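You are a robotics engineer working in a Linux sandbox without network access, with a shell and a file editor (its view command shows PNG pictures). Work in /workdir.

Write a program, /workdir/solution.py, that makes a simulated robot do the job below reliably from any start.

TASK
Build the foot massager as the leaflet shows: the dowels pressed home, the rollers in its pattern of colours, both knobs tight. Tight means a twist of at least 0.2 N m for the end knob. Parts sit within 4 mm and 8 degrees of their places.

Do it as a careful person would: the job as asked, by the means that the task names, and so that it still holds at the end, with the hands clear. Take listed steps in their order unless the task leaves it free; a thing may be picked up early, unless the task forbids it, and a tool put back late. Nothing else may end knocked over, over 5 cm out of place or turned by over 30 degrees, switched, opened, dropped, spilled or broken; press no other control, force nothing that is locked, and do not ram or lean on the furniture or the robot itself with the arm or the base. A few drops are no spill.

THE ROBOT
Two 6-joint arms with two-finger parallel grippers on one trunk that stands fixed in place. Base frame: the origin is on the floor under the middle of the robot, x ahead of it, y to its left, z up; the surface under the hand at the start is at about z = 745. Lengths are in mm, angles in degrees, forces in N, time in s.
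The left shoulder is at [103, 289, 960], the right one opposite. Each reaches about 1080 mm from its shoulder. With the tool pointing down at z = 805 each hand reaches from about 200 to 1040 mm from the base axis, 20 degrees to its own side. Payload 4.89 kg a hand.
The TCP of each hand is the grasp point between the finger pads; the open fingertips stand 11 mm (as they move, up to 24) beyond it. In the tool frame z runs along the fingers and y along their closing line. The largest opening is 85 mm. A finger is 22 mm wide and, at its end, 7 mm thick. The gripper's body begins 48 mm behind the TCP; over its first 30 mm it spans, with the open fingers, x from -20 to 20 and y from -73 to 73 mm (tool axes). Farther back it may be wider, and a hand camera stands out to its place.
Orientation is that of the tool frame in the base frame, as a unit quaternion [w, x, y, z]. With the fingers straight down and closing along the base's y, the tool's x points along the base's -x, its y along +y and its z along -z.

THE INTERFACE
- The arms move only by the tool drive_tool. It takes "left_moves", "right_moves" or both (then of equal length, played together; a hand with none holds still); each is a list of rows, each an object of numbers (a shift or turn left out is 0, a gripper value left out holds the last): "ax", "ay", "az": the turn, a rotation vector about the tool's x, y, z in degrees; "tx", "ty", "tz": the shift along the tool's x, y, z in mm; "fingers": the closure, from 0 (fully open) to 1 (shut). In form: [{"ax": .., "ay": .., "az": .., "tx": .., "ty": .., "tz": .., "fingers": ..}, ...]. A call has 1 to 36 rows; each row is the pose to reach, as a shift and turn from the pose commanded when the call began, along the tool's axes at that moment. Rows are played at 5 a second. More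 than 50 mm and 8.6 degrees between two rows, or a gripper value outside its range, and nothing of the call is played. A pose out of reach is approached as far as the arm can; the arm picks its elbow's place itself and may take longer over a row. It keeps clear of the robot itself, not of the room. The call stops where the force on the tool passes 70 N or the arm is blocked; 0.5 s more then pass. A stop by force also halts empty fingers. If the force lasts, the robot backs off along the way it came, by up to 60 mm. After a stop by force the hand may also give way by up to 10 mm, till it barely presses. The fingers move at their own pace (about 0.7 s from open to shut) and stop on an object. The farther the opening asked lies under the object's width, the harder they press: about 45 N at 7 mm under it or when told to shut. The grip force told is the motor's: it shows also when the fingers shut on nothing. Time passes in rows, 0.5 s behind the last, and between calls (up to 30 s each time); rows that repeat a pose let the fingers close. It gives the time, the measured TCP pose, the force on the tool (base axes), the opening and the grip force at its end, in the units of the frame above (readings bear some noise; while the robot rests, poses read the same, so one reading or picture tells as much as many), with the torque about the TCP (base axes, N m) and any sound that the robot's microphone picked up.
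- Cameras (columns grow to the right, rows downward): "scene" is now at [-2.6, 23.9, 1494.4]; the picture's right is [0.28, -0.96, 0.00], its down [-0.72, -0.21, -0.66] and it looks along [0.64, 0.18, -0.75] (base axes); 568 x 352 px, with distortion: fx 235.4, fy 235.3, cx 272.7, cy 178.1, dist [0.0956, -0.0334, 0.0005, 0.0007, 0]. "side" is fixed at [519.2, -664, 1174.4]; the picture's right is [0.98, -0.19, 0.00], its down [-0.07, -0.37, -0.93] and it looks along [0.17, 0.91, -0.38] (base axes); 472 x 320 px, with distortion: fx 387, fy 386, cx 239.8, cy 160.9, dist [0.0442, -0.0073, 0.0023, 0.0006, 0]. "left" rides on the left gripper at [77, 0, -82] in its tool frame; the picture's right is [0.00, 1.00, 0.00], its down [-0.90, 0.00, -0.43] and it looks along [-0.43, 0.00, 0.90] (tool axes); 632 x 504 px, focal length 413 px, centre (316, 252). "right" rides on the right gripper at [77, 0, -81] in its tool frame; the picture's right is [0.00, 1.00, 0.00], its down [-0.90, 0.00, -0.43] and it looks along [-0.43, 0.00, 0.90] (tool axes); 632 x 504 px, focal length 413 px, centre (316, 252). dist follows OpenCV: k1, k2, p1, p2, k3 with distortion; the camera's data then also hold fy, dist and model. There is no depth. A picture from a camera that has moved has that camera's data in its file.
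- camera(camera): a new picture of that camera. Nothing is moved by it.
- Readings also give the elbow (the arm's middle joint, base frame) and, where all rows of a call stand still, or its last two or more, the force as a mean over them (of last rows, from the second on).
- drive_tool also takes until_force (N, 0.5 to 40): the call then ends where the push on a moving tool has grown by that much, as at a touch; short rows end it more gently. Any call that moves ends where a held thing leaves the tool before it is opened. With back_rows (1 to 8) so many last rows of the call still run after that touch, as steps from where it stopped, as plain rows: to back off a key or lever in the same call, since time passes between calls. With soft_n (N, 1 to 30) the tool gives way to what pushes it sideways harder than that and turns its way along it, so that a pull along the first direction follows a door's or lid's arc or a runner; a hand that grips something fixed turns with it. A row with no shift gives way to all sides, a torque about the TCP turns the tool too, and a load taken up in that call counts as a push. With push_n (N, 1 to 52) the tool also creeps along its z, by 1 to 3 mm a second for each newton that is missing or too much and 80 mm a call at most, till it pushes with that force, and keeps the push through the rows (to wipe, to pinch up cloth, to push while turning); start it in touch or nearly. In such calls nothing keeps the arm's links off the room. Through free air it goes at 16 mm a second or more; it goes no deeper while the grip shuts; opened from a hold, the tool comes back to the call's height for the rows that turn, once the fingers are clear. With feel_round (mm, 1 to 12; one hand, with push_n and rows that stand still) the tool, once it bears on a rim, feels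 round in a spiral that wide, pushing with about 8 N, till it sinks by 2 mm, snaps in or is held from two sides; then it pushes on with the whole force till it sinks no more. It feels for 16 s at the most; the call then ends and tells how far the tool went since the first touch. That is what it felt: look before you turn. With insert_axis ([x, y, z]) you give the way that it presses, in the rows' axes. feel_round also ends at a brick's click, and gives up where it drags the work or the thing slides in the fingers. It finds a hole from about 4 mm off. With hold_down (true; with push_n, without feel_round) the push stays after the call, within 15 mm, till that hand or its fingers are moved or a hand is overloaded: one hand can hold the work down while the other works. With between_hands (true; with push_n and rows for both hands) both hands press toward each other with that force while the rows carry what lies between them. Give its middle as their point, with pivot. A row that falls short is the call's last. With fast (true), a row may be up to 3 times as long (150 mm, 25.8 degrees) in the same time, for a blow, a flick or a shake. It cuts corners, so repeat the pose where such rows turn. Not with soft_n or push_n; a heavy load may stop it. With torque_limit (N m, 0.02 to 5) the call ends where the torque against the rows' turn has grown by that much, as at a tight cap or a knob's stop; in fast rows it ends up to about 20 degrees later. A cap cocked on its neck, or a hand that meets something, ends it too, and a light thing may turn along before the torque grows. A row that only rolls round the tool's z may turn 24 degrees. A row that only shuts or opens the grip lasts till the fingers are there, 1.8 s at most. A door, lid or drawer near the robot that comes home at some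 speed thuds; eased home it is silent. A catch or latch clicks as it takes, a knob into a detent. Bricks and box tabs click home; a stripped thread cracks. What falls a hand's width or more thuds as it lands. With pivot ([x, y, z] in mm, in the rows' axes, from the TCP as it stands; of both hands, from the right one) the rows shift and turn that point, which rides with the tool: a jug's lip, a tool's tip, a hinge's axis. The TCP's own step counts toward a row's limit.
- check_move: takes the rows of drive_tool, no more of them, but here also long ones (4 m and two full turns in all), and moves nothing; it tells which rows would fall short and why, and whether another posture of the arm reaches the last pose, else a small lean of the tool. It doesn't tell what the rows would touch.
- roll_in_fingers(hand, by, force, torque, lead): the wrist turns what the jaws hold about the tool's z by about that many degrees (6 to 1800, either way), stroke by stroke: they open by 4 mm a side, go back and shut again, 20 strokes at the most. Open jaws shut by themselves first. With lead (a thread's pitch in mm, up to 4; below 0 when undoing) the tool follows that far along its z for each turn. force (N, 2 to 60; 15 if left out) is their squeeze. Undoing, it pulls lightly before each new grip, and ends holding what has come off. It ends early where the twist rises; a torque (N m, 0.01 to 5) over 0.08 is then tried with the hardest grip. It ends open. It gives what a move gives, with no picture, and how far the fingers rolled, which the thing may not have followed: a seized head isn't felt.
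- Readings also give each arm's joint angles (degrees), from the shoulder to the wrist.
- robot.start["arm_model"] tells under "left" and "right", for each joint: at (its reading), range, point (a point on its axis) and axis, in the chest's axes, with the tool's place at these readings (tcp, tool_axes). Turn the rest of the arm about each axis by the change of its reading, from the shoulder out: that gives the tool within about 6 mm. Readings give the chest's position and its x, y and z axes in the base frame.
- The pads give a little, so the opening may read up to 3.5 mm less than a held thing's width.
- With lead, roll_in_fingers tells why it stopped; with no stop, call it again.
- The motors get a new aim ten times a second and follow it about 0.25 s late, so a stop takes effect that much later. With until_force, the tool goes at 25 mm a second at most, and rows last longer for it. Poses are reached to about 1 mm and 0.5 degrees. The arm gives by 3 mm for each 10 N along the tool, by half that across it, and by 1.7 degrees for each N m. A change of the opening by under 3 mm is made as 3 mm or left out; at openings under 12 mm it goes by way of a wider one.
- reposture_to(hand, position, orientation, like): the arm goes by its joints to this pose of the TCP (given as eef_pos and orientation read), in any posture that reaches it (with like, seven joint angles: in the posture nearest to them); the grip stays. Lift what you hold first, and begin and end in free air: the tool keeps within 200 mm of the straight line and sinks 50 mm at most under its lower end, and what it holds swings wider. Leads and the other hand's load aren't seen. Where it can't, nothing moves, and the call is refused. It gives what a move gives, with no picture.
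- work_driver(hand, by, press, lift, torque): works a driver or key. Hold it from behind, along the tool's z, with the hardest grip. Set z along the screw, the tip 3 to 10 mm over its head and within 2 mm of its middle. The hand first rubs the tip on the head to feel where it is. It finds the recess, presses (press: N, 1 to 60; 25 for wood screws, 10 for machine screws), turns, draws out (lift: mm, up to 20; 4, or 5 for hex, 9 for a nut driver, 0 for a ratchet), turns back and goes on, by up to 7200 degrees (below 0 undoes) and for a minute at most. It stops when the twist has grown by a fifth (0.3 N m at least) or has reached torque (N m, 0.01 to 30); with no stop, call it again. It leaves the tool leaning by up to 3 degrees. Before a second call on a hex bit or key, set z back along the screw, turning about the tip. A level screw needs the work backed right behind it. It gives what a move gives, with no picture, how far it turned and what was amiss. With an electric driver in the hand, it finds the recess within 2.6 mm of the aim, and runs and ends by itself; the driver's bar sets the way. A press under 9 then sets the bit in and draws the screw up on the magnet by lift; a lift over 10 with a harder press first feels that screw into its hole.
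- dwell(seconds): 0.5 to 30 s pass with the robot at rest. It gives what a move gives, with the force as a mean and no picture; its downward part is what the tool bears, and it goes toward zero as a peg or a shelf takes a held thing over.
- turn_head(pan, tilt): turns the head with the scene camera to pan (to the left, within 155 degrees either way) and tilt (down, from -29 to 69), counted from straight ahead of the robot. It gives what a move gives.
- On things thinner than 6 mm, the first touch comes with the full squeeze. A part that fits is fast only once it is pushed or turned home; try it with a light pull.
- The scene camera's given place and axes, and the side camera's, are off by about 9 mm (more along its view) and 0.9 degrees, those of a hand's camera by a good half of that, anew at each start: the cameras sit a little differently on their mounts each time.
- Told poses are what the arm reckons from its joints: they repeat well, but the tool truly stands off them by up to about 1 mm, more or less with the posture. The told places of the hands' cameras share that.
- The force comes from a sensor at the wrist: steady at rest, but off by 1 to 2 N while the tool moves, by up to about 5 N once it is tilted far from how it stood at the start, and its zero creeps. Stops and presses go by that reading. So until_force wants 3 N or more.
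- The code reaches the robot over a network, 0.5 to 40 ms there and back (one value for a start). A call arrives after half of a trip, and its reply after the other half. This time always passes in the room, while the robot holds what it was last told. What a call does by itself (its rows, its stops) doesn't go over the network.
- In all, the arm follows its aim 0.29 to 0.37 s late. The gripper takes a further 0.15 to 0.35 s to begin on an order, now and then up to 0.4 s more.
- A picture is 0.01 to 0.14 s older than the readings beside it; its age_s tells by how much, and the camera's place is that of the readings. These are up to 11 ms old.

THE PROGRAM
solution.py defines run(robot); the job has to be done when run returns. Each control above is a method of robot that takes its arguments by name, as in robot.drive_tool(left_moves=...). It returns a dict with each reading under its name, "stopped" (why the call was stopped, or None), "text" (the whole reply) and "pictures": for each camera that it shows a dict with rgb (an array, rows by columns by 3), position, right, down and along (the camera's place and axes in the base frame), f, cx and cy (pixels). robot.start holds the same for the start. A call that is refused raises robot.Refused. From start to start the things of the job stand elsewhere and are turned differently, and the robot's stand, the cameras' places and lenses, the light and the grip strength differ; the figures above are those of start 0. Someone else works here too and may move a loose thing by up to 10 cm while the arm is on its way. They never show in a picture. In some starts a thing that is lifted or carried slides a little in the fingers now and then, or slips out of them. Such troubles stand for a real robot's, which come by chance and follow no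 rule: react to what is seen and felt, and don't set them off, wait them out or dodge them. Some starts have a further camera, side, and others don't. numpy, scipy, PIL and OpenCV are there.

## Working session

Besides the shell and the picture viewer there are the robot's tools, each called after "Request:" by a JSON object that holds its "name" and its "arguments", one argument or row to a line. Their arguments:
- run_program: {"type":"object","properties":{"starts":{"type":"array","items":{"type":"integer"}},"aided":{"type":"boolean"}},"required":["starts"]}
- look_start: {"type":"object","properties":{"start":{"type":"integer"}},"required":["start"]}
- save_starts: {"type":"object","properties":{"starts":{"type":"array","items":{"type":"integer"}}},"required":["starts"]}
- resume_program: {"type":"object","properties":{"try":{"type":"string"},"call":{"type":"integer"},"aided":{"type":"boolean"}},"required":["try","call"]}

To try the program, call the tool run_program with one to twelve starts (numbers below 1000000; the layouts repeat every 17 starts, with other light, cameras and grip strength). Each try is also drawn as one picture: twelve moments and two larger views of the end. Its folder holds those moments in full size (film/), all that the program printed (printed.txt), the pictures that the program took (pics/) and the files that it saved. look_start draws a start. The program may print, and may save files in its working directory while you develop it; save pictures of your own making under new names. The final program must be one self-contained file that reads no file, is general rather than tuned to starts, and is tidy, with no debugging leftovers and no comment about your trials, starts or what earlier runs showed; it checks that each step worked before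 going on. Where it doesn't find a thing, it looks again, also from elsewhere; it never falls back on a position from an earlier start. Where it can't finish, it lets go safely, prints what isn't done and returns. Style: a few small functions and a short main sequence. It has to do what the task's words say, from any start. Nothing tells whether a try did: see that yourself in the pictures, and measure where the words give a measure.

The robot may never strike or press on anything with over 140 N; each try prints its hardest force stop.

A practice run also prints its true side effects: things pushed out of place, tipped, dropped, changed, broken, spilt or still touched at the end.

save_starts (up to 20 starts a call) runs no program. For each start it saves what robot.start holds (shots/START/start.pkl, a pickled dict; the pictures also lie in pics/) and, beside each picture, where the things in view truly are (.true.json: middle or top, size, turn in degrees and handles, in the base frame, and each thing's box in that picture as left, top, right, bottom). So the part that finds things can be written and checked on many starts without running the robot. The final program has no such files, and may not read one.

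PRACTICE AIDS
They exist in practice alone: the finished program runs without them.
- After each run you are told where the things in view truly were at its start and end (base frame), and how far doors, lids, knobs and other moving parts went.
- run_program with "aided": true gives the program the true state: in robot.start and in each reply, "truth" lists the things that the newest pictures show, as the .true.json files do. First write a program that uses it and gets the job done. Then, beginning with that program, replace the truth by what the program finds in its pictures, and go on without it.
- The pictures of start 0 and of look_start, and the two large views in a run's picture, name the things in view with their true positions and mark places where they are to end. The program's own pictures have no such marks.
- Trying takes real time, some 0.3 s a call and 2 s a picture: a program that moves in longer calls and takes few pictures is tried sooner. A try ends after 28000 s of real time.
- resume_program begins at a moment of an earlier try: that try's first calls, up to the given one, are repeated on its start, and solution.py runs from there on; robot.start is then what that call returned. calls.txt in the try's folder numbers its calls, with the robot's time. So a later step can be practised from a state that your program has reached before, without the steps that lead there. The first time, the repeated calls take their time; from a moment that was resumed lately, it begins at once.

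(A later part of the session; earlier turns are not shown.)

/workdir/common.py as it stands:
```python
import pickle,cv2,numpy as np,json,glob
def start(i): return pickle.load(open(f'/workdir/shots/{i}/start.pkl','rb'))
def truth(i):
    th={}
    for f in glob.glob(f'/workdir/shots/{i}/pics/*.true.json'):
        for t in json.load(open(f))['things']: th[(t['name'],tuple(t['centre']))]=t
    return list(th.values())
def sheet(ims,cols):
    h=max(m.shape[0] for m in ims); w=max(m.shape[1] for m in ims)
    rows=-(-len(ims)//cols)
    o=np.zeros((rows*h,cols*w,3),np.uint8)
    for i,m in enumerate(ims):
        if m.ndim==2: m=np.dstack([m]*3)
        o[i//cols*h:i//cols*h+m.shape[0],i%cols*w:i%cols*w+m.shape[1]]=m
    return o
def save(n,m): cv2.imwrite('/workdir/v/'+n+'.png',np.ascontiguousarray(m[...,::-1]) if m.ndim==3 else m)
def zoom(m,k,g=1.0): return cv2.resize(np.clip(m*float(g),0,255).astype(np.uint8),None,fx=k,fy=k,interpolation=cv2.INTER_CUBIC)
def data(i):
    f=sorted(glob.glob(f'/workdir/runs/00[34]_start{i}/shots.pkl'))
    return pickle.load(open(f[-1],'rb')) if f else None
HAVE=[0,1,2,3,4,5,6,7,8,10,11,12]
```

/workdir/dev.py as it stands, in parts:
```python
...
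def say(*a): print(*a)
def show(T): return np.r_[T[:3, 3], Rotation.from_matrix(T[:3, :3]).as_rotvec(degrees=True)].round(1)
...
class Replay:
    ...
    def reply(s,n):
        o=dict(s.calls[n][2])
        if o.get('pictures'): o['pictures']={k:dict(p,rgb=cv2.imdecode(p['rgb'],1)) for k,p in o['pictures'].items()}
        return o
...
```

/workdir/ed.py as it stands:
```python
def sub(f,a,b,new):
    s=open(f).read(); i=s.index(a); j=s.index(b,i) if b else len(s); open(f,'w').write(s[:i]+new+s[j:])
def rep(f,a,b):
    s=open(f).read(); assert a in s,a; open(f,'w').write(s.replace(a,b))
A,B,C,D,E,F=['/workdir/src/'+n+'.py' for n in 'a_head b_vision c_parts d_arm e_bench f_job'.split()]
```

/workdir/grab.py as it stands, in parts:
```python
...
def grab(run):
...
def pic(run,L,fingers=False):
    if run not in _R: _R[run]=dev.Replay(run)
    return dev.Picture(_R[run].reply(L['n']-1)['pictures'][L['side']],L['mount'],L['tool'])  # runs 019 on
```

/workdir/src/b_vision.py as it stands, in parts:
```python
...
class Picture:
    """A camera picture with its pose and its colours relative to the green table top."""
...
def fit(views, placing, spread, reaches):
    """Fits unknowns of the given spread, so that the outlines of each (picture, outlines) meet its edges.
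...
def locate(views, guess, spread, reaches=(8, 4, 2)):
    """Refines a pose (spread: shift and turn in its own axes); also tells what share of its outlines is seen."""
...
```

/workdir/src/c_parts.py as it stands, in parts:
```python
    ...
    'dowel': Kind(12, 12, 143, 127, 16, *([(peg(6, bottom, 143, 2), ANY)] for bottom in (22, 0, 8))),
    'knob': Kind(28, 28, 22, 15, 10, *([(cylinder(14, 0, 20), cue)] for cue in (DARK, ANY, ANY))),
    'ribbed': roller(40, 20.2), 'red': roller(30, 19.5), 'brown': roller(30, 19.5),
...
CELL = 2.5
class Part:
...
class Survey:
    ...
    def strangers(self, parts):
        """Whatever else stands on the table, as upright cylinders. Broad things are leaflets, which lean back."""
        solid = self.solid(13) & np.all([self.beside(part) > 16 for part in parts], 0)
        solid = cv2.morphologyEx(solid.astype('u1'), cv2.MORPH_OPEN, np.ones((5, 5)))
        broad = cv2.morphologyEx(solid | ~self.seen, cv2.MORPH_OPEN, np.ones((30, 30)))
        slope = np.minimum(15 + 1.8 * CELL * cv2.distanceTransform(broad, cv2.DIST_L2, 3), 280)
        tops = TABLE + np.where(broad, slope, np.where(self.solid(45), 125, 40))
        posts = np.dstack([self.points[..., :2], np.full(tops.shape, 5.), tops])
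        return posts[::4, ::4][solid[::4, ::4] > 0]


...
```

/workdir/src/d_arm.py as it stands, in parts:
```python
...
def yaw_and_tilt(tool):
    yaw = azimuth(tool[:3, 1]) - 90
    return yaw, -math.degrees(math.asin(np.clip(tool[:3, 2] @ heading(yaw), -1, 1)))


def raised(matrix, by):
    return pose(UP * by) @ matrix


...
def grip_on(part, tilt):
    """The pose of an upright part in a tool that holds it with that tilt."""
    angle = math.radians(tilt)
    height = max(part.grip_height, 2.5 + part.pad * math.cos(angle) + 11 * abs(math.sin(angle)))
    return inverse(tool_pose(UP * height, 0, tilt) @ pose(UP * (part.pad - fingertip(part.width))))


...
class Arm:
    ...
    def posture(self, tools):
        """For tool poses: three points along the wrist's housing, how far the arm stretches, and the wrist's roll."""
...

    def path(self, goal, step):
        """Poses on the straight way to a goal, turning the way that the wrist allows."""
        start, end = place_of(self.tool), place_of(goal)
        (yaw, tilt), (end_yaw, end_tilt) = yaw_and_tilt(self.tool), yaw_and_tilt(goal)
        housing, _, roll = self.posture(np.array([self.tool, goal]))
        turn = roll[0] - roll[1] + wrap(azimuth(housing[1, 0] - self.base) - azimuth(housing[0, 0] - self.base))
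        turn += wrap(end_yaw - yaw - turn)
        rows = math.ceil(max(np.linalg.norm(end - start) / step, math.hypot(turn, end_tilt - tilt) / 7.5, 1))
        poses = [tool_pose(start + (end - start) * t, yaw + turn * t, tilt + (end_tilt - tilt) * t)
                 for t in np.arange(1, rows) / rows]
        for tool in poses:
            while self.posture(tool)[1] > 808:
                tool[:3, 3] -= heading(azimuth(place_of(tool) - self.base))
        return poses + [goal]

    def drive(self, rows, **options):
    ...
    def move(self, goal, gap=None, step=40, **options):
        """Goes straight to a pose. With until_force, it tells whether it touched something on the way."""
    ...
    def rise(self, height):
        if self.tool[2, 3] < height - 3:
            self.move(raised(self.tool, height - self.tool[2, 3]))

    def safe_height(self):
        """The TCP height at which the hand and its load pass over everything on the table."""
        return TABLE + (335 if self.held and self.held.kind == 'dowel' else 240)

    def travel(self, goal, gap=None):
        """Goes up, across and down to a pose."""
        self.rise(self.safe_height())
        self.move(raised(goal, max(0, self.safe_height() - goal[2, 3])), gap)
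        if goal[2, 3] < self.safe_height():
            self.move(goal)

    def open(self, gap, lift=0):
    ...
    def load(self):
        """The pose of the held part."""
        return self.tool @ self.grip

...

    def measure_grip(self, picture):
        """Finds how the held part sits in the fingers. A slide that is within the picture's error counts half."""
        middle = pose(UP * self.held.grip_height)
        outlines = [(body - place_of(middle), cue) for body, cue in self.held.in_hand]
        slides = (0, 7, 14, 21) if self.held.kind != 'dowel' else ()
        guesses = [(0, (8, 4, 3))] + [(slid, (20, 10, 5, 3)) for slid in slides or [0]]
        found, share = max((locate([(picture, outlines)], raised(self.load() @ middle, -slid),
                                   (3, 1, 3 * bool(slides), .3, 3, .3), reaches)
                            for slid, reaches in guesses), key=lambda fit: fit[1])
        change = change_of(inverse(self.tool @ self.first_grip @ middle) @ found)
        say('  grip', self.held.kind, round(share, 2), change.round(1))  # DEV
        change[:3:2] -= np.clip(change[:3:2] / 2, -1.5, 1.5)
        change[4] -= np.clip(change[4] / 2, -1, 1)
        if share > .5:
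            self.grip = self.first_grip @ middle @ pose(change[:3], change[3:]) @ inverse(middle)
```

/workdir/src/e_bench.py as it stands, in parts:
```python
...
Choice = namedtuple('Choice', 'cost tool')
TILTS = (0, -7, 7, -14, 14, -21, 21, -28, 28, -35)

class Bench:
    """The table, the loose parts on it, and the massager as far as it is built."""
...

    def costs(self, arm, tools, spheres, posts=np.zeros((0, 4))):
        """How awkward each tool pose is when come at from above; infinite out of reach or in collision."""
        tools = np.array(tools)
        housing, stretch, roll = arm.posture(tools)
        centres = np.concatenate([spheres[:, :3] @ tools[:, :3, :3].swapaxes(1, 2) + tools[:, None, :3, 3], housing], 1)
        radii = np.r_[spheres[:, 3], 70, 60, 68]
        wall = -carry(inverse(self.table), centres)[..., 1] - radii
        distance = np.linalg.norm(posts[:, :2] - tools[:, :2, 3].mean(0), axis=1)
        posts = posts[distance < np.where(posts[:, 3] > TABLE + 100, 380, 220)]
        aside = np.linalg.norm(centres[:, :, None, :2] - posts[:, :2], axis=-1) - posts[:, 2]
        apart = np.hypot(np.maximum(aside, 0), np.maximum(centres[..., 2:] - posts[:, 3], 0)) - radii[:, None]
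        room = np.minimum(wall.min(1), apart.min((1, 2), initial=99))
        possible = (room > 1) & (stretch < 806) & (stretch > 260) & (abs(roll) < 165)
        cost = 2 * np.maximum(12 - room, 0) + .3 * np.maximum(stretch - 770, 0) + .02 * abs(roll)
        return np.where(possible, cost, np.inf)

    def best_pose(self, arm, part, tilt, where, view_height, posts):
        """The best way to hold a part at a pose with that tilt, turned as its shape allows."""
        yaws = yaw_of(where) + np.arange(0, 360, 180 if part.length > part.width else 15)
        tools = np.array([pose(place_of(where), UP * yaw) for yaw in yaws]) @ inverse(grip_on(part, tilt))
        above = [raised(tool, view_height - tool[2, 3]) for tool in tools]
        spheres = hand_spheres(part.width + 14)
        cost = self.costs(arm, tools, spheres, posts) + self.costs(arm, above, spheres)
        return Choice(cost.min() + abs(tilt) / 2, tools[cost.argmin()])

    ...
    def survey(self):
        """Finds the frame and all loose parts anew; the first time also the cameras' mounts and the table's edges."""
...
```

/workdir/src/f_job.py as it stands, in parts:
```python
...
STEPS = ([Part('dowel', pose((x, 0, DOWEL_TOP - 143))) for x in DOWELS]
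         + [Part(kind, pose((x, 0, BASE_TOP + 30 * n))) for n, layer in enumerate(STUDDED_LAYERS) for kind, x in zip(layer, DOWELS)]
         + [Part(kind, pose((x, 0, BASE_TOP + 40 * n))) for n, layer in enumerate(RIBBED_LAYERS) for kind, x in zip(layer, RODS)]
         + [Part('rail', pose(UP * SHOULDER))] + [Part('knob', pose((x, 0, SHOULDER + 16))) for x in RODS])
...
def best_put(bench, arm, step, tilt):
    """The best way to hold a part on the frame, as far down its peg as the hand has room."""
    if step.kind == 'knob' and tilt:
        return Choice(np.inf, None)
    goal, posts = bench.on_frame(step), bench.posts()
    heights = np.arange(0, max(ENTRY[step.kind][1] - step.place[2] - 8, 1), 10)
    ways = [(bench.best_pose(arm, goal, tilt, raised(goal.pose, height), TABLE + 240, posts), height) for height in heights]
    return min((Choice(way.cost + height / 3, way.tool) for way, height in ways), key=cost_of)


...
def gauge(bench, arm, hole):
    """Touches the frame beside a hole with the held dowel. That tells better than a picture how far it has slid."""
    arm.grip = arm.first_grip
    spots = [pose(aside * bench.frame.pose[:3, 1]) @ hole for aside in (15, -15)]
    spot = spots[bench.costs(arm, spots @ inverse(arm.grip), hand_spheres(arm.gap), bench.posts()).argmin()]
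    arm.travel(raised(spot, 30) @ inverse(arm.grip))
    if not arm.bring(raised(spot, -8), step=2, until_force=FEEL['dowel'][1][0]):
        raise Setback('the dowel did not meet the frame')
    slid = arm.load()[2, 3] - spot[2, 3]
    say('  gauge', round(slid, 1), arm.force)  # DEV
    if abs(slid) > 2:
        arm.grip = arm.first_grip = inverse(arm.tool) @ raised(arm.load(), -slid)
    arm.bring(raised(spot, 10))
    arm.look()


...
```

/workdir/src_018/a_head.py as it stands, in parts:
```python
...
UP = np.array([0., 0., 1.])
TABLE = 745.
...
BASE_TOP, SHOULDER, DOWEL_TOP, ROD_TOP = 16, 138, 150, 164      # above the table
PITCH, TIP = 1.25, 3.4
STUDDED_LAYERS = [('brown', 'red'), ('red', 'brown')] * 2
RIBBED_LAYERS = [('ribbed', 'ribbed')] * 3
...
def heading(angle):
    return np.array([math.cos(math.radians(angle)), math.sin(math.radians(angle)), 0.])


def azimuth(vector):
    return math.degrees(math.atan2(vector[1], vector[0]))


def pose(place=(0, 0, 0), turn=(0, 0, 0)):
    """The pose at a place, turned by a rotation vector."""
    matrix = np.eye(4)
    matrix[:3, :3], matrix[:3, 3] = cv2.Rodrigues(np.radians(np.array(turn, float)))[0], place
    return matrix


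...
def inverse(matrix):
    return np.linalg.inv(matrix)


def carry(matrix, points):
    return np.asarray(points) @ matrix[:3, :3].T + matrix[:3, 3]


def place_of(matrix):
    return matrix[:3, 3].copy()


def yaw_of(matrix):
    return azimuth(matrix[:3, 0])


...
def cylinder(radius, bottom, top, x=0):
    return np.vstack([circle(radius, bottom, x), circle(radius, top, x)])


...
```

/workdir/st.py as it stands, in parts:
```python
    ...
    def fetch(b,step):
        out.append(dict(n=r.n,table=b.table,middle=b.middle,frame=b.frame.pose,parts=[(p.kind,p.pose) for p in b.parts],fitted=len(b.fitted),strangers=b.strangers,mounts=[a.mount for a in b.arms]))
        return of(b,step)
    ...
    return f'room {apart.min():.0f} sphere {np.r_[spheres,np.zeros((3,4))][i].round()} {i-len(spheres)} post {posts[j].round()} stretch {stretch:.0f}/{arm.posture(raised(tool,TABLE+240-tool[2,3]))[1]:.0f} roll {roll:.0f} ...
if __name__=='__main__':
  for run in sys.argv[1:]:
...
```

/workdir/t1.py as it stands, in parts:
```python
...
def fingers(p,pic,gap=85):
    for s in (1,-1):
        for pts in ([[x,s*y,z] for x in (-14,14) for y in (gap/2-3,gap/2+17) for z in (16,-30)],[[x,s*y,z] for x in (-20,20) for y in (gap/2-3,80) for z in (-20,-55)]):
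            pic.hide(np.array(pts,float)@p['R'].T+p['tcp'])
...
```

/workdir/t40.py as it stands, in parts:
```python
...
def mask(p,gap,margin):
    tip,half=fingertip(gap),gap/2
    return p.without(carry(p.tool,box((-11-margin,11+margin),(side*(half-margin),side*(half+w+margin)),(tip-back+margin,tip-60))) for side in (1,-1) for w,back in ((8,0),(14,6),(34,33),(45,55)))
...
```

```bash
cd /workdir && python3 - <<'E'
from ed import *
sub(D,"    def measure_grip(self, picture):",None,'''    def measure_grip(self, picture):
        """Finds how the held part sits in the fingers. Of a dowel, a picture tells only how it has swung."""
        middle = pose(UP * self.held.grip_height)
        views = [(picture, [(body - place_of(middle), cue) for body, cue in self.held.in_hand])]
        slides, spread = ([0], (0, 1, 0, .3, 3, 0)) if self.held.kind == 'dowel' else ([0, 7, 14, 21], (3, 1, 3, .3, 3, .3))
        guesses = [(0, (8, 4, 3))] + [(slid, (20, 10, 5, 3)) for slid in slides]
        found, share = max((locate(views, raised(self.load() @ middle, -slid), spread, reaches) for slid, reaches in guesses),
                           key=lambda fit: fit[1])
        say('  grip', self.held.kind, round(share, 2), show(inverse(self.tool @ self.first_grip @ middle) @ found))  # DEV
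        if share > .5:
            self.grip = inverse(self.tool) @ found @ inverse(middle)
''')
rep(F,"""    if abs(slid) > 2:
        arm.grip = arm.first_grip = inverse(arm.tool) @ raised(arm.load(), -slid)
""","""    arm.grip = inverse(arm.tool) @ raised(arm.load(), -slid)
""")
rep(C,"cylinder(14, 0, 20)","cylinder(14.3, 0, 20)")
rep(C,"""        broad = cv2.morphologyEx(solid | ~self.seen, cv2.MORPH_OPEN, np.ones((30, 30)))
""","""        broad = cv2.dilate(cv2.erode(solid | ~self.seen, np.ones((30, 30))), np.ones((34, 34)))
""")
rep(C,"np.minimum(15 + 1.8 * CELL","np.minimum(8 + 1.8 * CELL")
# reach
rep(D,"""        for tool in poses:
            while self.posture(tool)[1] > 808:
                tool[:3, 3] -= heading(azimuth(place_of(tool) - self.base))
        return poses + [goal]
""","""        return [*map(self.within_reach, poses), goal]
""")
rep(D,"    def path(self, goal, step):",'''    def within_reach(self, tool):
        """A pose, drawn toward the shoulder if the arm is too short for it."""
        while self.posture(tool)[1] > REACH + 2:
            tool = pose(-heading(azimuth(place_of(tool) - self.base))) @ tool
        return tool

    def path(self, goal, step):''')
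rep(D,"self.move(raised(self.tool, height - self.tool[2, 3]))","self.move(self.within_reach(raised(self.tool, height - self.tool[2, 3])))")
rep(D,"""        self.move(raised(goal, max(0, self.safe_height() - goal[2, 3])), gap)
        if goal[2, 3] < self.safe_height():
            self.move(goal)
""","""        self.move(self.within_reach(raised(goal, max(0, self.safe_height() - goal[2, 3]))), gap)
        if goal[2, 3] < self.safe_height():
            self.move(self.within_reach(goal))
""")
rep(A,"PITCH, TIP = 1.25, 3.4\n","TIP = 3.4                                               # the radius of a rod's threaded end\nREACH = 807                                             # from a shoulder to the end of its forearm\n")
rep(E,"posts=np.zeros((0, 4))):","posts=np.zeros((0, 4)), reach=REACH):")
rep(E,"(stretch < 806)","(stretch < reach)")
rep(E,"self.costs(arm, above, spheres)","self.costs(arm, above, spheres, reach=REACH + 35 * (part.kind == 'rail'))")
rep(E,"-28, 28, -35)","-28, 28, -35, 35)")
rep(F,"""    if step.kind == 'knob' and tilt:
""","""    if step.kind == 'knob' and tilt or step.kind == 'rail' and tilt < -14:
""")
E
cat > t46.py <<'E'
from st import *
from t40 import mask
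from grab import grab,pic
dev.say=print
for run in ('019_start5','019_start7','019_start6'):
    for L in grab(run):
        if L['held'] in('knob','dowel') and L['fn'] in ('gauge','aim') and (L['held']=='knob')==(L['fn']=='aim'):
            a=Arm.__new__(Arm); a.tool=L['tool']; a.grip=a.first_grip=L['grip'].copy(); a.held=Part(L['held'],pose()); a.gap=L['gap']; a.measure_grip(mask(pic(run,L),L['gap'],1.5))
E
python3 t46.py | grep -v Setback
cat > t47.py <<'E'
# offline planning over recorded first surveys with the current code
from st import *
from t40 import mask
from grab import grab,pic
dev.say=lambda *a:None
def resurvey(run):
    r=Replay(run); b=Bench(r); Ls=grab(run); V={}
    for a in b.arms: V[a]=[mask(Picture(r.reply(L['n']-1)['pictures'][L['side']],a.mount,L['tool']),L['gap'],8) for L in Ls if L['side']==a.side and L['n']<28]
    b.sweep=lambda:V; b.survey(); return b
def plan(b):
    out=[]
    class Got(Exception): pass
    def pk(bench,arm,part,tool): picks.append((arm,part,tool)); 
    dev.pick=pk; dev.put_down=lambda bench,arm,tool:setattr(picks[-1][1],'pose',pose([*carry(tool@grip_on(picks[-1][1],round(yaw_and_tilt(tool)[1])),(0,0,0))[:2],TABLE],UP*yaw_of(picks[-1][1].pose)))
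    for step in STEPS:
        picks=[]; log=[]; dev.say=lambda *a:log.append(a); b.holds_tried.clear()
        try: arm=fetch(b,step)
        except Setback as e: out.append(f'{step.kind}:FAIL'); b.fitted.append(step); continue
        b.working=arm; b.parts.remove(picks[0][1]); b.fitted.append(step)
        out.append(f"{step.kind[:3]}:{'+'.join(a.side[0]+str(round(yaw_and_tilt(t)[1])) for a,_,t in picks)}({log[0][1].sum():.0f})")
    return ' '.join(out)
if __name__=='__main__':
    for run in sys.argv[1:]: t=time.time(); b=resurvey(run); print(run,plan(b),round(time.time()-t),flush=True)
E
python3 t47.py 019_start6 019_start11 019_start10 019_start8 018_start20 018_start29 018_start33 018_start19 | grep -v Setback
```

```text
  grip dowel 0.88 [-0.  -0.3  0.   0.1  0.2  0. ]
  grip dowel 0.89 [ 0.  -0.1  0.   0.1  0.3  0. ]
  grip knob 1.0 [-0.2  0.   0.9  0.  -0.5 -0. ]
  grip knob 1.0 [-0.7  0.   0.9  0.  -0.5 -0. ]
  grip dowel 0.92 [ 0.  -0.1  0.   0.1  1.  -0. ]
  grip dowel 0.97 [-0.   0.1  0.   0.   1.  -0. ]
  grip knob 0.99 [ 0.1  0.1  0.4 -0.  -0.4  0. ]
  grip knob 1.0 [-0.   0.   0.5 -0.  -0.7 -0. ]
Not done: rail, knob, knob
  grip dowel 0.91 [ 0.  -0.4  0.  -0.   0.9  0. ]
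  grip dowel 0.9 [-0.   0.3 -0.  -0.1  0.8  0. ]
019_start6 dow:l-28(34) dow:r-21(33) bro:l0(29) red:l0(24) red:l0(14) bro:l-7(26) bro:l-14(21) red:l-14(21) red:l-21(23) bro:r-21(33) rib:l0(33) rib:l0(27) rib:l-7(24) rib:l0(18) rib:l-7(14) rib:l-7(26) rai:l28(73) kno:l0(12) kno:l0(13) 39
019_start11 dow:l0(8) dow:l-7(13) bro:l0(25) red:l0(25) red:l0(15) bro:l0(15) bro:l0(11) red:l-14(22) red:r-21(28) bro:l-14(23) rib:l0(28) rib:l0(27) rib:l0(14) rib:l0(14) rib:l0(2) rib:l-7(15) rai:l0(7) kno:l0(12) kno:l0(12) 92
019_start10 dow:r-7(15) dow:r0(3) bro:l0(30) red:l0(24) red:l0(22) bro:l0(14) bro:l0(5) red:l0(10) red:r-7(15) bro:l0(12) rib:l0(28) rib:l0(28) rib:l0(24) rib:r0(19) rib:l-14(22) rib:r-28(40) rai:l0(39) kno:l0(12) kno:l0(25) 28
Not done: dowel, dowel, brown, red, red, brown, brown, red, red, brown, ribbed, ribbed, ribbed, ribbed, ribbed, ribbed, rail, knob, knob
019_start8 dow:r-7(15) dow:r-14(16) bro:l0(30) red:l0(24) red:l0(15) bro:l0(15) bro:l-7(14) red:r0(12) red:l-14(22) bro:r0(19) rib:l0(30) rib:l0(25) rib:l0(12) rib:l0(12) rib:l-7(10) rib:r0(6) rai:l0(11) kno:l0(12) kno:l0(14) 40
018_start20 dow:r-14(24) dow:r-14(19) bro:l7(39) red:l0(25) red:l0(15) bro:r-7(31) bro:r-21(36) red:r-7(16) red:l-21(37) bro:l35(41) rib:l0(26) rib:l0(25) rib:l0(12) rib:l0(12) rib:l0(3) rib:l0(7) rai:l0(37) kno:l0(12) kno:l0(33) 25
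018_start29 dow:r-28(39) dow:r-35(39) bro:l0(29) red:l0(24) red:r-7(29) bro:r0(17) bro:r-7(19) red:r0(8) red:l-28(37) bro:l21(26) rib:l0(25) rib:l0(25) rib:l0(12) rib:l-28(39) rib:l-21(25) rib:r-28(44) rai:l0(27) kno:l0(12) kno:l-7+l0(inf) 20
018_start33 dow:r0(6) dow:r0(0) bro:r0(23) red:r0(24) red:r0(13) bro:r0(14) bro:r0(3) red:l0(10) red:l0(6) bro:l0(2) rib:l0(27) rib:l0(25) rib:l0(12) rib:l0(12) rib:l0(2) rib:l-7(9) rai:l0(6) kno:l0(12) kno:l0(19) 26
018_start19 dow:r-28(37) dow:r-35(39) bro:l0(30) red:l0(26) red:l0(15) bro:l-7(23) bro:l-7(15) red:l0(5) red:l0(2) bro:l-14(24) rib:l0(28) rib:l0(27) rib:l0(14) rib:l-7(23) rib:l-14(19) rib:l-21(26) rai:l0(13) kno:l0(12) kno:l0(24) 30
```

```bash
cd /workdir && cat mk.sh && wc -l src/* && ./mk.sh devlog.py && wc -l solution.py && cat devlog.py
```

```text
#!/bin/sh
# mk.sh [extra files]: builds solution.py
cd /workdir && cat src/*.py "$@" > solution.py && python3 -c "import ast;ast.parse(open('/workdir/solution.py').read())" && wc -l solution.py
   89 src/a_head.py
  122 src/b_vision.py
  227 src/c_parts.py
  188 src/d_arm.py
  159 src/e_bench.py
  329 src/f_job.py
 1114 total
1145 solution.py
1145 solution.py


# ---- dev logging
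import pickle, time, traceback
LOG = open('log.txt', 'w')
def say(*a): print(*a, file=LOG, flush=True)
np.set_printoptions(suppress=True, precision=2, linewidth=250)
def show(T): return np.r_[T[:3, 3], Rotation.from_matrix(T[:3, :3]).as_rotvec(degrees=True)].round(1)
def true_frame(T):
    for t in REC.truth or []:
        if 'frame' in t['name']: return np.r_[T[:2, 3] - t['centre'][:2], wrap(2 * (yaw_of(T) - t['yaw'])) / 2].round(1)
class Recorder:
    def __init__(s, robot):
        s.r, s.start, s.Refused, s.calls, s.truth, s.t = robot, robot.start, robot.Refused, [], None, 0
    def __getattr__(s, name):
        def call(**kw):
            o = getattr(s.r, name)(**kw); rec = dict(o); s.t = o.get('t', s.t)
            if o.get('truth'): s.truth = o['truth']
            if o.get('pictures'):
                rec['pictures'] = {k: dict(p, rgb=cv2.imencode('.png', p['rgb'], [cv2.IMWRITE_PNG_COMPRESSION, 1])[1]) for k, p in o['pictures'].items()}
            s.calls.append((name, kw, rec))
            if o.get('heard') or (o.get('stopped') and 'as much as was asked' not in o['stopped']): say('   !', len(s.calls), round(s.t), name, o.get('heard'), (o.get('stopped') or '')[:120])
            return o
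        return call
real_run = run
def run(robot):
    global REC
    REC = Recorder(robot)
    try: real_run(REC)
    except Exception: say(traceback.format_exc()); print('CRASH')
    finally: pickle.dump((robot.start, REC.calls), open('calls.pkl', 'wb'))
```

```bash
cd /workdir && cat src/a_head.py src/b_vision.py src/c_parts.py
```

```text
"""Builds the foot massager: dowels, rollers in the leaflet's pattern, side rail, knobs.

Lengths are in mm, angles in degrees, forces in N. A pose is a 4 x 4 matrix; that of a part
has its origin in the middle of the underside, with z up.
"""
import math
from collections import namedtuple
from contextlib import suppress
from copy import copy
from itertools import islice, product

import cv2
import numpy as np
from scipy.optimize import least_squares
from scipy.spatial.transform import Rotation

UP = np.array([0., 0., 1.])
TABLE = 745.
DOWELS, RODS = (27, -27), (81, -81)                     # along the frame, left one first
BASE_TOP, SHOULDER, DOWEL_TOP, ROD_TOP = 16, 138, 150, 164      # above the table
TIP = 3.4                                               # the radius of a rod's threaded end
REACH = 807                                             # from a shoulder to the end of its forearm
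STUDDED_LAYERS = [('brown', 'red'), ('red', 'brown')] * 2
RIBBED_LAYERS = [('ribbed', 'ribbed')] * 3


class Setback(Exception):
    """A step went wrong in a way that a fresh look and another attempt may put right."""


# ---------------------------------------------------------------- geometry

def wrap(angle):
    return (angle + 180) % 360 - 180


def heading(angle):
    return np.array([math.cos(math.radians(angle)), math.sin(math.radians(angle)), 0.])


def azimuth(vector):
    return math.degrees(math.atan2(vector[1], vector[0]))


def pose(place=(0, 0, 0), turn=(0, 0, 0)):
    """The pose at a place, turned by a rotation vector."""
    matrix = np.eye(4)
    matrix[:3, :3], matrix[:3, 3] = cv2.Rodrigues(np.radians(np.array(turn, float)))[0], place
    return matrix


def change_of(matrix):
    """The shift and the rotation vector of a pose."""
    return np.r_[matrix[:3, 3], Rotation.from_matrix(matrix[:3, :3]).as_rotvec(degrees=True)]


def inverse(matrix):
    return np.linalg.inv(matrix)


def carry(matrix, points):
    return np.asarray(points) @ matrix[:3, :3].T + matrix[:3, 3]


def place_of(matrix):
    return matrix[:3, 3].copy()


def yaw_of(matrix):
    return azimuth(matrix[:3, 0])


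def circle(radius, z, x=0):
    return np.array([radius * heading(a) + [x, 0, z] for a in range(0, 360, 10)])


def cylinder(radius, bottom, top, x=0):
    return np.vstack([circle(radius, bottom, x), circle(radius, top, x)])


def slab(length, width, radius, z):
    corner = np.array([radius * heading(a) + [length / 2 - radius, width / 2 - radius, z] for a in (0, 30, 60, 90)])
    return np.vstack([corner * [i, j, 1] for i, j in product((1, -1), repeat=2)])


def box(*spans):
    return np.array(list(product(*spans)), float)


# ---------------------------------------------------------------- pictures

def told_pose(data):
    camera = pose(data['position'])
    camera[:3, :3] = np.column_stack([data['right'], data['down'], data['along']])
    return camera


class Picture:
    """A camera picture with its pose and its colours relative to the green table top."""

    def __init__(self, data, mount, tool=pose()):
        self.data, self.tool, self.pose = data, tool, tool @ mount
        self.rgb = cv2.GaussianBlur(data['rgb'].astype('f4'), (0, 0), .8)
        red, green, blue = cv2.split(cv2.GaussianBlur(self.rgb, (0, 0), .9) + 3)
        warm, cold = np.log(red / green), np.log(blue / green)
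        lit = (green > np.percentile(green, 30)) & (cold < .15)
        top = lit & (warm < np.percentile(warm[lit], 8) + .07)
        self.warm, self.cold = warm - np.median(warm[top]), cold - np.median(cold[top])
        self.light = green / np.median(green[top])
        around = cv2.morphologyEx(np.minimum(self.light, 1), cv2.MORPH_CLOSE, np.ones((61, 61)))
        self.table = ((self.warm < .11) & (self.cold < .2) & (self.light > .5 * around)).astype('f4')
        self.shown = np.ones_like(self.table)

    def pixels(self, points):
        """Where points given in the camera's own frame appear."""
        ray = points[..., :2] / np.maximum(points[..., 2:], 1)
        if 'dist' in self.data:
            square = np.minimum((ray ** 2).sum(-1, keepdims=True), 2.2)
            ray = ray * (1 + self.data['dist'][0] * square + self.data['dist'][1] * square ** 2)
        return ray * self.data['f'] + [self.data['cx'] - .5, self.data['cy'] - .5]

    def project(self, points):
        return self.pixels(carry(inverse(self.pose), points))

    def at(self, layer, points):
        return sample(layer, self.project(points))

    def without(self, bodies):
        """The same picture, with what lies in line with some convex bodies marked as not shown."""
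        masked = copy(self)
        masked.shown = self.shown.copy()
        for body in bodies:
            cv2.fillConvexPoly(masked.shown, cv2.convexHull(self.project(body).clip(-9000, 9000).astype('i4')), 0)
        return masked


def sample(layer, pixels, how=cv2.INTER_LINEAR):
    return cv2.remap(layer, np.atleast_2d(pixels).reshape(-1, pixels.shape[-2], 2).astype('f4'), None, how)


# An outline is a convex body with the mix of red, green and blue that is greater inside than around it.
BRIGHT, HOLE, DARK, WARM, GREEN, ANY = (1, 0, 0), (-1, 0, 0), (0, -1, 0), (2, -2, 0), (-2, 2, 0), None
Edge = namedtuple('Edge', 'points normals pixels tried')


def trace(picture, in_camera, body, cue, reach):
    """Finds the edge of a body within some pixels of where it is expected."""
    corners = picture.pixels(carry(in_camera, body))
    ring = cv2.convexHull(corners.astype('f4'), returnPoints=False)[:, 0]
    ring = np.r_[ring, ring[0]]
    way = np.r_[0, np.cumsum(np.linalg.norm(np.diff(corners[ring], axis=0), axis=1))]
    stops = np.linspace(0, way[-1], int(np.clip(way[-1] / 2.5, 16, 240)), endpoint=False)
    side = np.searchsorted(way, stops, 'right') - 1
    share = ((stops - way[side]) / np.diff(way)[side])[:, None]
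    points = body[ring[side]] * (1 - share) + body[ring[side + 1]] * share
    normals = np.diff(corners[ring], axis=0)[side, ::-1] * [1, -1] / np.diff(way)[side, None]
    steps = np.arange(-reach - 1.5, reach + 1.6, .5)
    expected = picture.pixels(carry(in_camera, points))
    lines = expected[:, None] + normals[:, None] * steps[:, None]
    rgb = sample(picture.rgb, lines, cv2.INTER_CUBIC)
    fall = (rgb[:, :-4] - rgb[:, 4:]) / (rgb.mean((1, 2), keepdims=True) + 10)
    fall = fall @ cue if cue else np.linalg.norm(fall, axis=2) / 1.5
    low, mid, high = fall[:, :-2], fall[:, 1:-1], fall[:, 2:]
    peaks = mid * (mid > .08) * (mid >= low) * (mid >= high) * np.exp(-.5 * (steps[3:-3] / reach) ** 2)
    best = np.arange(len(stops)), peaks.argmax(1)
    offset = steps[3:-3][best[1]] + .25 * (low - high)[best] / np.minimum((low + high - 2 * mid)[best], -1e-6)
    shown = sample(picture.shown, lines, cv2.INTER_NEAREST).all(1)
    good = shown & (peaks[best] > 0)
    return Edge(points[good], normals[good], (expected + normals * offset[:, None])[good], shown.sum())


def fit(views, placing, spread, reaches):
    """Fits unknowns of the given spread, so that the outlines of each (picture, outlines) meet its edges.

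    placing(unknowns) gives the pose of each view's outlines in its camera.
    Returns the unknowns and, for each view and outline, how many edge points agree and how many were tried.
    """
    spread = np.array(spread, float)
    x = np.zeros(len(spread))

    def misses(x):
        return [[((picture.pixels(carry(placed, edge.points)) - edge.pixels) * edge.normals).sum(1) for edge in found]
                for (picture, _), placed, found in zip(views, placing(x * spread), edges)]

    def cost(x):
        miss = np.concatenate([part for view in misses(x) for part in view]) * 4 / reach
        return np.r_[np.sign(miss) * np.sqrt(np.log1p(miss ** 2)), 2 * x]

    for reach in reaches:
        edges = [[trace(picture, placed, body, cue, reach) for body, cue in outlines]
                 for (picture, outlines), placed in zip(views, placing(x * spread))]
        x = least_squares(cost, x, method='lm', xtol=1e-4, ftol=1e-4).x
    return x * spread, [np.array([[(abs(miss) < 1.3).sum(), edge.tried] for miss, edge in zip(*view)])
                        for view in zip(misses(x), edges)]


def locate(views, guess, spread, reaches=(8, 4, 2)):
    """Refines a pose (spread: shift and turn in its own axes); also tells what share of its outlines is seen."""
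    free = np.flatnonzero(spread)
    cameras = [inverse(picture.pose) for picture, _ in views]

    def moved(x):
        change = np.zeros(6)
        change[free] = x
        return guess @ pose(change[:3], change[3:])

    x, counts = fit(views, lambda x: cameras @ moved(x), np.array(spread)[free], reaches)
    agreed, tried = np.vstack(counts).sum(0)
    return moved(x), agreed / max(tried, 30)


# ---------------------------------------------------------------- the parts

# A part is held where its axis, at grip_height, crosses the pads so far behind the fingertips.
Kind = namedtuple('Kind', 'length width height grip_height pad outlines in_hand on_frame')


def peg(radius, bottom, top, chamfer, x=0):
    return np.vstack([cylinder(radius, bottom + chamfer, top - chamfer, x), cylinder(radius - chamfer, bottom, top, x)])


def roller(height, radius):
    body = np.vstack([cylinder(18.3, 0, height), cylinder(radius, 3.6, height - 3.6)])
    bore = circle(6.5, height - 1.1), HOLE
    return Kind(39, 39, height, height - 10, 10, [(body, WARM), bore], [(body, ANY), bore], [(circle(18.3, height), ANY)])


def plank(*holes):
    top = slab(226, 54, 20, 16)
    rims, whole = [circle(radius, 16, x) for radius, places in holes for x in places], (np.vstack([top, top - 16 * UP]), WARM)
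    dark, green = ([(rim, cue) for rim in rims] for cue in (HOLE, GREEN))
    return Kind(226, 54, 16, 13, 10, [(top, BRIGHT)] + dark, [whole] + green, [whole] + dark)


KINDS = {
    'frame': plank((6.2, DOWELS)), 'rail': plank((6.8, DOWELS), (4.8, RODS)),
    'stand': Kind(100, 50, 27, 0, 0, [(slab(100, 50, 5, 27), BRIGHT)], [], []),
    'dowel': Kind(12, 12, 143, 127, 16, *([(peg(6, bottom, 143, 2), ANY)] for bottom in (22, 0, 8))),
    'knob': Kind(28, 28, 22, 15, 10, *([(cylinder(14.3, 0, 20), cue)] for cue in (DARK, ANY, ANY))),
    'ribbed': roller(40, 20.2), 'red': roller(30, 19.5), 'brown': roller(30, 19.5),
}
CELL = 2.5


class Part:
    def __init__(self, kind, where):
        self.kind, self.pose = kind, where
        vars(self).update(KINDS[kind]._asdict())

    @property
    def place(self):
        return place_of(self.pose)

    def body(self, margin):
        if self.length == self.width:
            return cylinder(self.width / 2 + margin, -margin, self.height + margin)
        return np.vstack([slab(self.length + 2 * margin, self.width + 2 * margin, 10, z) for z in (0, self.height)])

    def spine(self):
        """Points along the middle of the underside."""
        half = (self.length - self.width) / 2
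        return np.outer(np.linspace(-half, half, 1 + int(half / 10)), (1, 0, 0))

    def posts(self):
        """The part as upright cylinders: x, y, radius, top."""
        radius = self.width / 2 + 3 * (self.length > self.width)
        return [[x, y, radius, z + self.height] for x, y, z in carry(self.pose, self.spine())]

    def colour(self, pictures):
        """The colour of the part's top. A sheen pales it, so the warmest view decides on red."""
        ring = carry(self.pose, circle(min(12, .3 * self.width), self.height))
        tones = np.median([[picture.at(layer, ring) for layer in (picture.warm, picture.cold, picture.light)]
                           for picture in pictures], axis=(2, 3))
        warm, cold, light = np.median(tones, 0)
        if tones[:, 0].max() > .7:
            return 'red' if cold > -.2 else 'other'
        if light > .68 and .2 < warm < .48 and cold < -.05:
            return 'wood'
        return 'other' if abs(cold) > .27 or light > .9 else 'brown' if warm > .29 else 'black'

    def confirmed(self, pictures, reaches=(8, 4, 2)):
        """Sets the pose right by the part's edges in pictures, if enough of them are there."""
        spread = (5, 5, 0, 0, 0, 3 * (self.length > self.width))
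        found, self.share = locate([(picture, self.outlines) for picture in pictures], self.pose, spread, reaches)
        if self.share > .52:
            self.pose = found
        return self.share > .52


def grid(table, depths, alongs, z=0):
    return carry(table, np.stack(np.meshgrid(depths, alongs, [z], indexing='ij'), -1)[:, :, 0])


def find_table(pictures, yaws):
    """The pose of the table's front left corner: x runs to the back, y to the left, where the wall is."""
    depths, alongs = np.arange(100, 1400, 5.), np.arange(-1200, 1200, 5.)
    layers = [(picture, picture.table * picture.shown, np.minimum(picture.light, 1) ** 2) for picture in pictures]

    def front(yaw):
        points = grid(pose(UP * TABLE, UP * yaw), depths, alongs)
        green = np.max([picture.at(table * light, points) for picture, table, light in layers], 0).sum(1)
        rise = green[3:] - green[:-3]
        return rise.max(), yaw, depths[rise.argmax()] + 7.5

    _, yaw, depth = max(map(front, yaws))
    level = pose(UP * TABLE, UP * yaw)
    points = grid(level, depth + np.arange(15, 400, 5.), alongs)
    green = np.max([picture.at(table, points) for picture, table, _ in layers], 0).mean(0)
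    drop = green[:-3] - green[3:] + np.convolve(green, np.r_[-np.ones(20), np.ones(20)] / 20, 'same')[2:-1]
    return level @ pose((depth, alongs[drop.argmax()] + 7.5, 0))


def kit_middle(picture, table):
    """How far along the table the wooden things lie."""
    alongs = np.arange(-1800, 0, 5.)
    points = grid(table, np.arange(20, 420, 5.), alongs, 16)
    wood = (picture.at(picture.warm, points) > .3) & (picture.at(picture.cold, points) < -.1)
    return np.median(alongs[np.nonzero(wood)[1]])


def outside(points, length, width):
    """How far points lie outside a disc or a rounded oblong."""
    radius = width / 2 if length == width else 14
    beyond = abs(points[..., :2]) - [length / 2 - radius, width / 2 - radius]
    return np.linalg.norm(np.maximum(beyond, 0), axis=-1) - radius


def footprint(length, width, yaw):
    """A map template that rewards something solid of that size with bare table around it."""
    steps = np.arange(-(size := int(length / 2 / CELL) + 6), size + 1) * CELL
    gap = outside(grid(pose(turn=-UP * yaw), steps, steps), length, width)
    inside, around = (gap < -2) & (gap > -12), (gap > 3) & (gap < 10)
    return (inside / inside.sum() - around / around.sum()).astype('f4')


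class Survey:
    """A top view of the table, made from several pictures."""

    def __init__(self, pictures, table, middle):
        self.pictures, self.yaw = pictures, yaw_of(table)
        self.points = grid(table, np.arange(0, 560, CELL), np.arange(middle - 620, min(middle + 620, 0), CELL))
        self.seen = np.any([picture.at(picture.shown, self.points) > .99 for picture in pictures], 0)

    def solid(self, height):
        """The cells where no picture shows bare table, neither at its level nor through that height."""
        bare = [picture.at(picture.table * picture.shown, self.points + UP * z) > .5
                for picture in self.pictures for z in (0, height)]
        return self.seen & ~np.any(bare, 0)

    def beside(self, part):
        """How far each cell lies outside a part."""
        return outside(carry(inverse(part.pose), self.points), part.length, part.width)

    def candidates(self, kind, known, least=.55):
        """Parts of a kind where its footprint fits the map, clear of known parts, the best fit first."""
        length, width, height = KINDS[kind][:3]
        solid, yaws = self.solid(height - 3).astype('f4'), range(0, 180, 3) if length > width else [0]
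        scores = np.array([cv2.filter2D(solid, -1, footprint(length, width, yaw), borderType=cv2.BORDER_CONSTANT)
                           for yaw in yaws])
        for part in known:
            scores[:, self.beside(part) < width / 2 - 4] = 0
        while scores.max() > least:
            turn, row, column = np.unravel_index(scores.argmax(), scores.shape)
            part = Part(kind, pose(self.points[row, column], UP * (self.yaw + yaws[turn])))
            scores[:, self.beside(part) < width / 2 - 4] = 0
            if self.showing(part):
                yield part

    def showing(self, part):
        top = carry(part.pose, circle(10, part.height))
        return [picture for picture in self.pictures if picture.at(picture.shown, top).mean() > .7]

    def loose_parts(self, planks):
        parts = []
        for stand in self.candidates('stand', planks):
            if stand.colour(self.showing(stand)) == 'wood' and stand.confirmed(self.showing(stand)):
                dowels = [Part('dowel', stand.pose @ pose((x, 0, 4))) for x in (-27, 27)]
                parts = [stand] + [dowel for dowel in dowels if dowel.confirmed(self.showing(stand))]
                break
        for shape, kinds in (('red', {'red': 'red', 'brown': 'brown', 'wood': 'ribbed'}), ('knob', {'black': 'knob'})):
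            for found in self.candidates(shape, planks + parts):
                kind = kinds.get(found.colour(self.showing(found)))
                if kind and (part := Part(kind, found.pose)).confirmed(self.showing(part)):
                    parts.append(part)
        return parts

    def strangers(self, parts):
        """Whatever else stands on the table, as upright cylinders. Broad things are leaflets, which lean back."""
        solid = self.solid(13) & np.all([self.beside(part) > 16 for part in parts], 0)
        solid = cv2.morphologyEx(solid.astype('u1'), cv2.MORPH_OPEN, np.ones((5, 5)))
        broad = cv2.dilate(cv2.erode(solid | ~self.seen, np.ones((30, 30))), np.ones((34, 34)))
        slope = np.minimum(8 + 1.8 * CELL * cv2.distanceTransform(broad, cv2.DIST_L2, 3), 280)
        tops = TABLE + np.where(broad, slope, np.where(self.solid(45), 125, 40))
        posts = np.dstack([self.points[..., :2], np.full(tops.shape, 5.), tops])
        return posts[::4, ::4][solid[::4, ::4] > 0]


def open_fingers(pictures, mount):
    """What stays the same in a hand's pictures, with the outlines of the open finger pads."""
    steady = dict(pictures[0].data, rgb=np.percentile([picture.data['rgb'] for picture in pictures], 70, axis=0))
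    knuckles = [box((-15, 15), (side * inner, side * 80), (front, -60))
                for side in (1, -1) for inner, front in ((38, -22), (54, 2))]
    tip = [(sign * (8 + 2.8 * math.cos(a)), 8 + 2.8 * math.sin(a)) for a in np.linspace(0, 1.57, 5) for sign in (1, -1)]
    pads = [(np.array([[x, side * y, z] for x, z in tip + [(10.8, -26), (-10.8, -26)] for y in (42.75, 49.3)]), DARK)
            for side in (1, -1)]
    return Picture(steady, mount).without(knuckles), pads


def remount(pictures, mount):
    for picture in pictures:
        picture.pose = picture.tool @ mount
    return mount


def calibrate(pictures, mount, table, middle):
    """How a hand camera truly sits on its tool, from the planks' edges and those of its own open fingers."""
    fingers = open_fingers(pictures, mount)
    shift, _ = fit([fingers], lambda x: [inverse(mount @ pose(x))], (8, 8, 12), (45, 30, 15, 6))
    mount = remount(pictures, mount @ pose(shift))
    chart = Survey(pictures, table, middle)
    planks = [plank for plank in chart.candidates('frame', [], .5) if plank.colour(chart.showing(plank)) == 'wood'][:2]
    sights = [(picture, n) for picture in pictures for n, plank in enumerate(planks)
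              if picture.at(picture.shown, carry(plank.pose, plank.outlines[0][0])).mean() > .45]
    if len(sights) < 2:
        raise Setback('a hand camera saw too little to be calibrated')
    in_tool = np.array([inverse(picture.tool) @ planks[n].pose for picture, n in sights])

    def placing(x):
        shifts = np.array([pose((dx, dy, x[6]), UP * yaw) for dx, dy, yaw in x[7:].reshape(-1, 3)])
        return inverse(mount @ pose(x[:3], x[3:6])) @ np.r_[[pose()], in_tool @ shifts[[n for _, n in sights]]]

    views = [fingers] + [(picture, planks[n].outlines) for picture, n in sights]
    x, counts = fit(views, placing, [3, 3, 3, .8, .8, .8, 1] + [10, 10, 2] * len(planks), (16, 12, 6, 3, 2))
    agreed, tried = np.sum([count.sum(0) for count in counts], 0)
    say('  calib', len(planks), len(sights), shift.round(1), x.round(1), round(agreed / tried, 2), counts[0].sum(0))  # DEV
    if agreed < .6 * tried:
        raise Setback('a hand camera could not be calibrated')
    return remount(pictures, mount @ pose(x[:3], x[3:6]))
```

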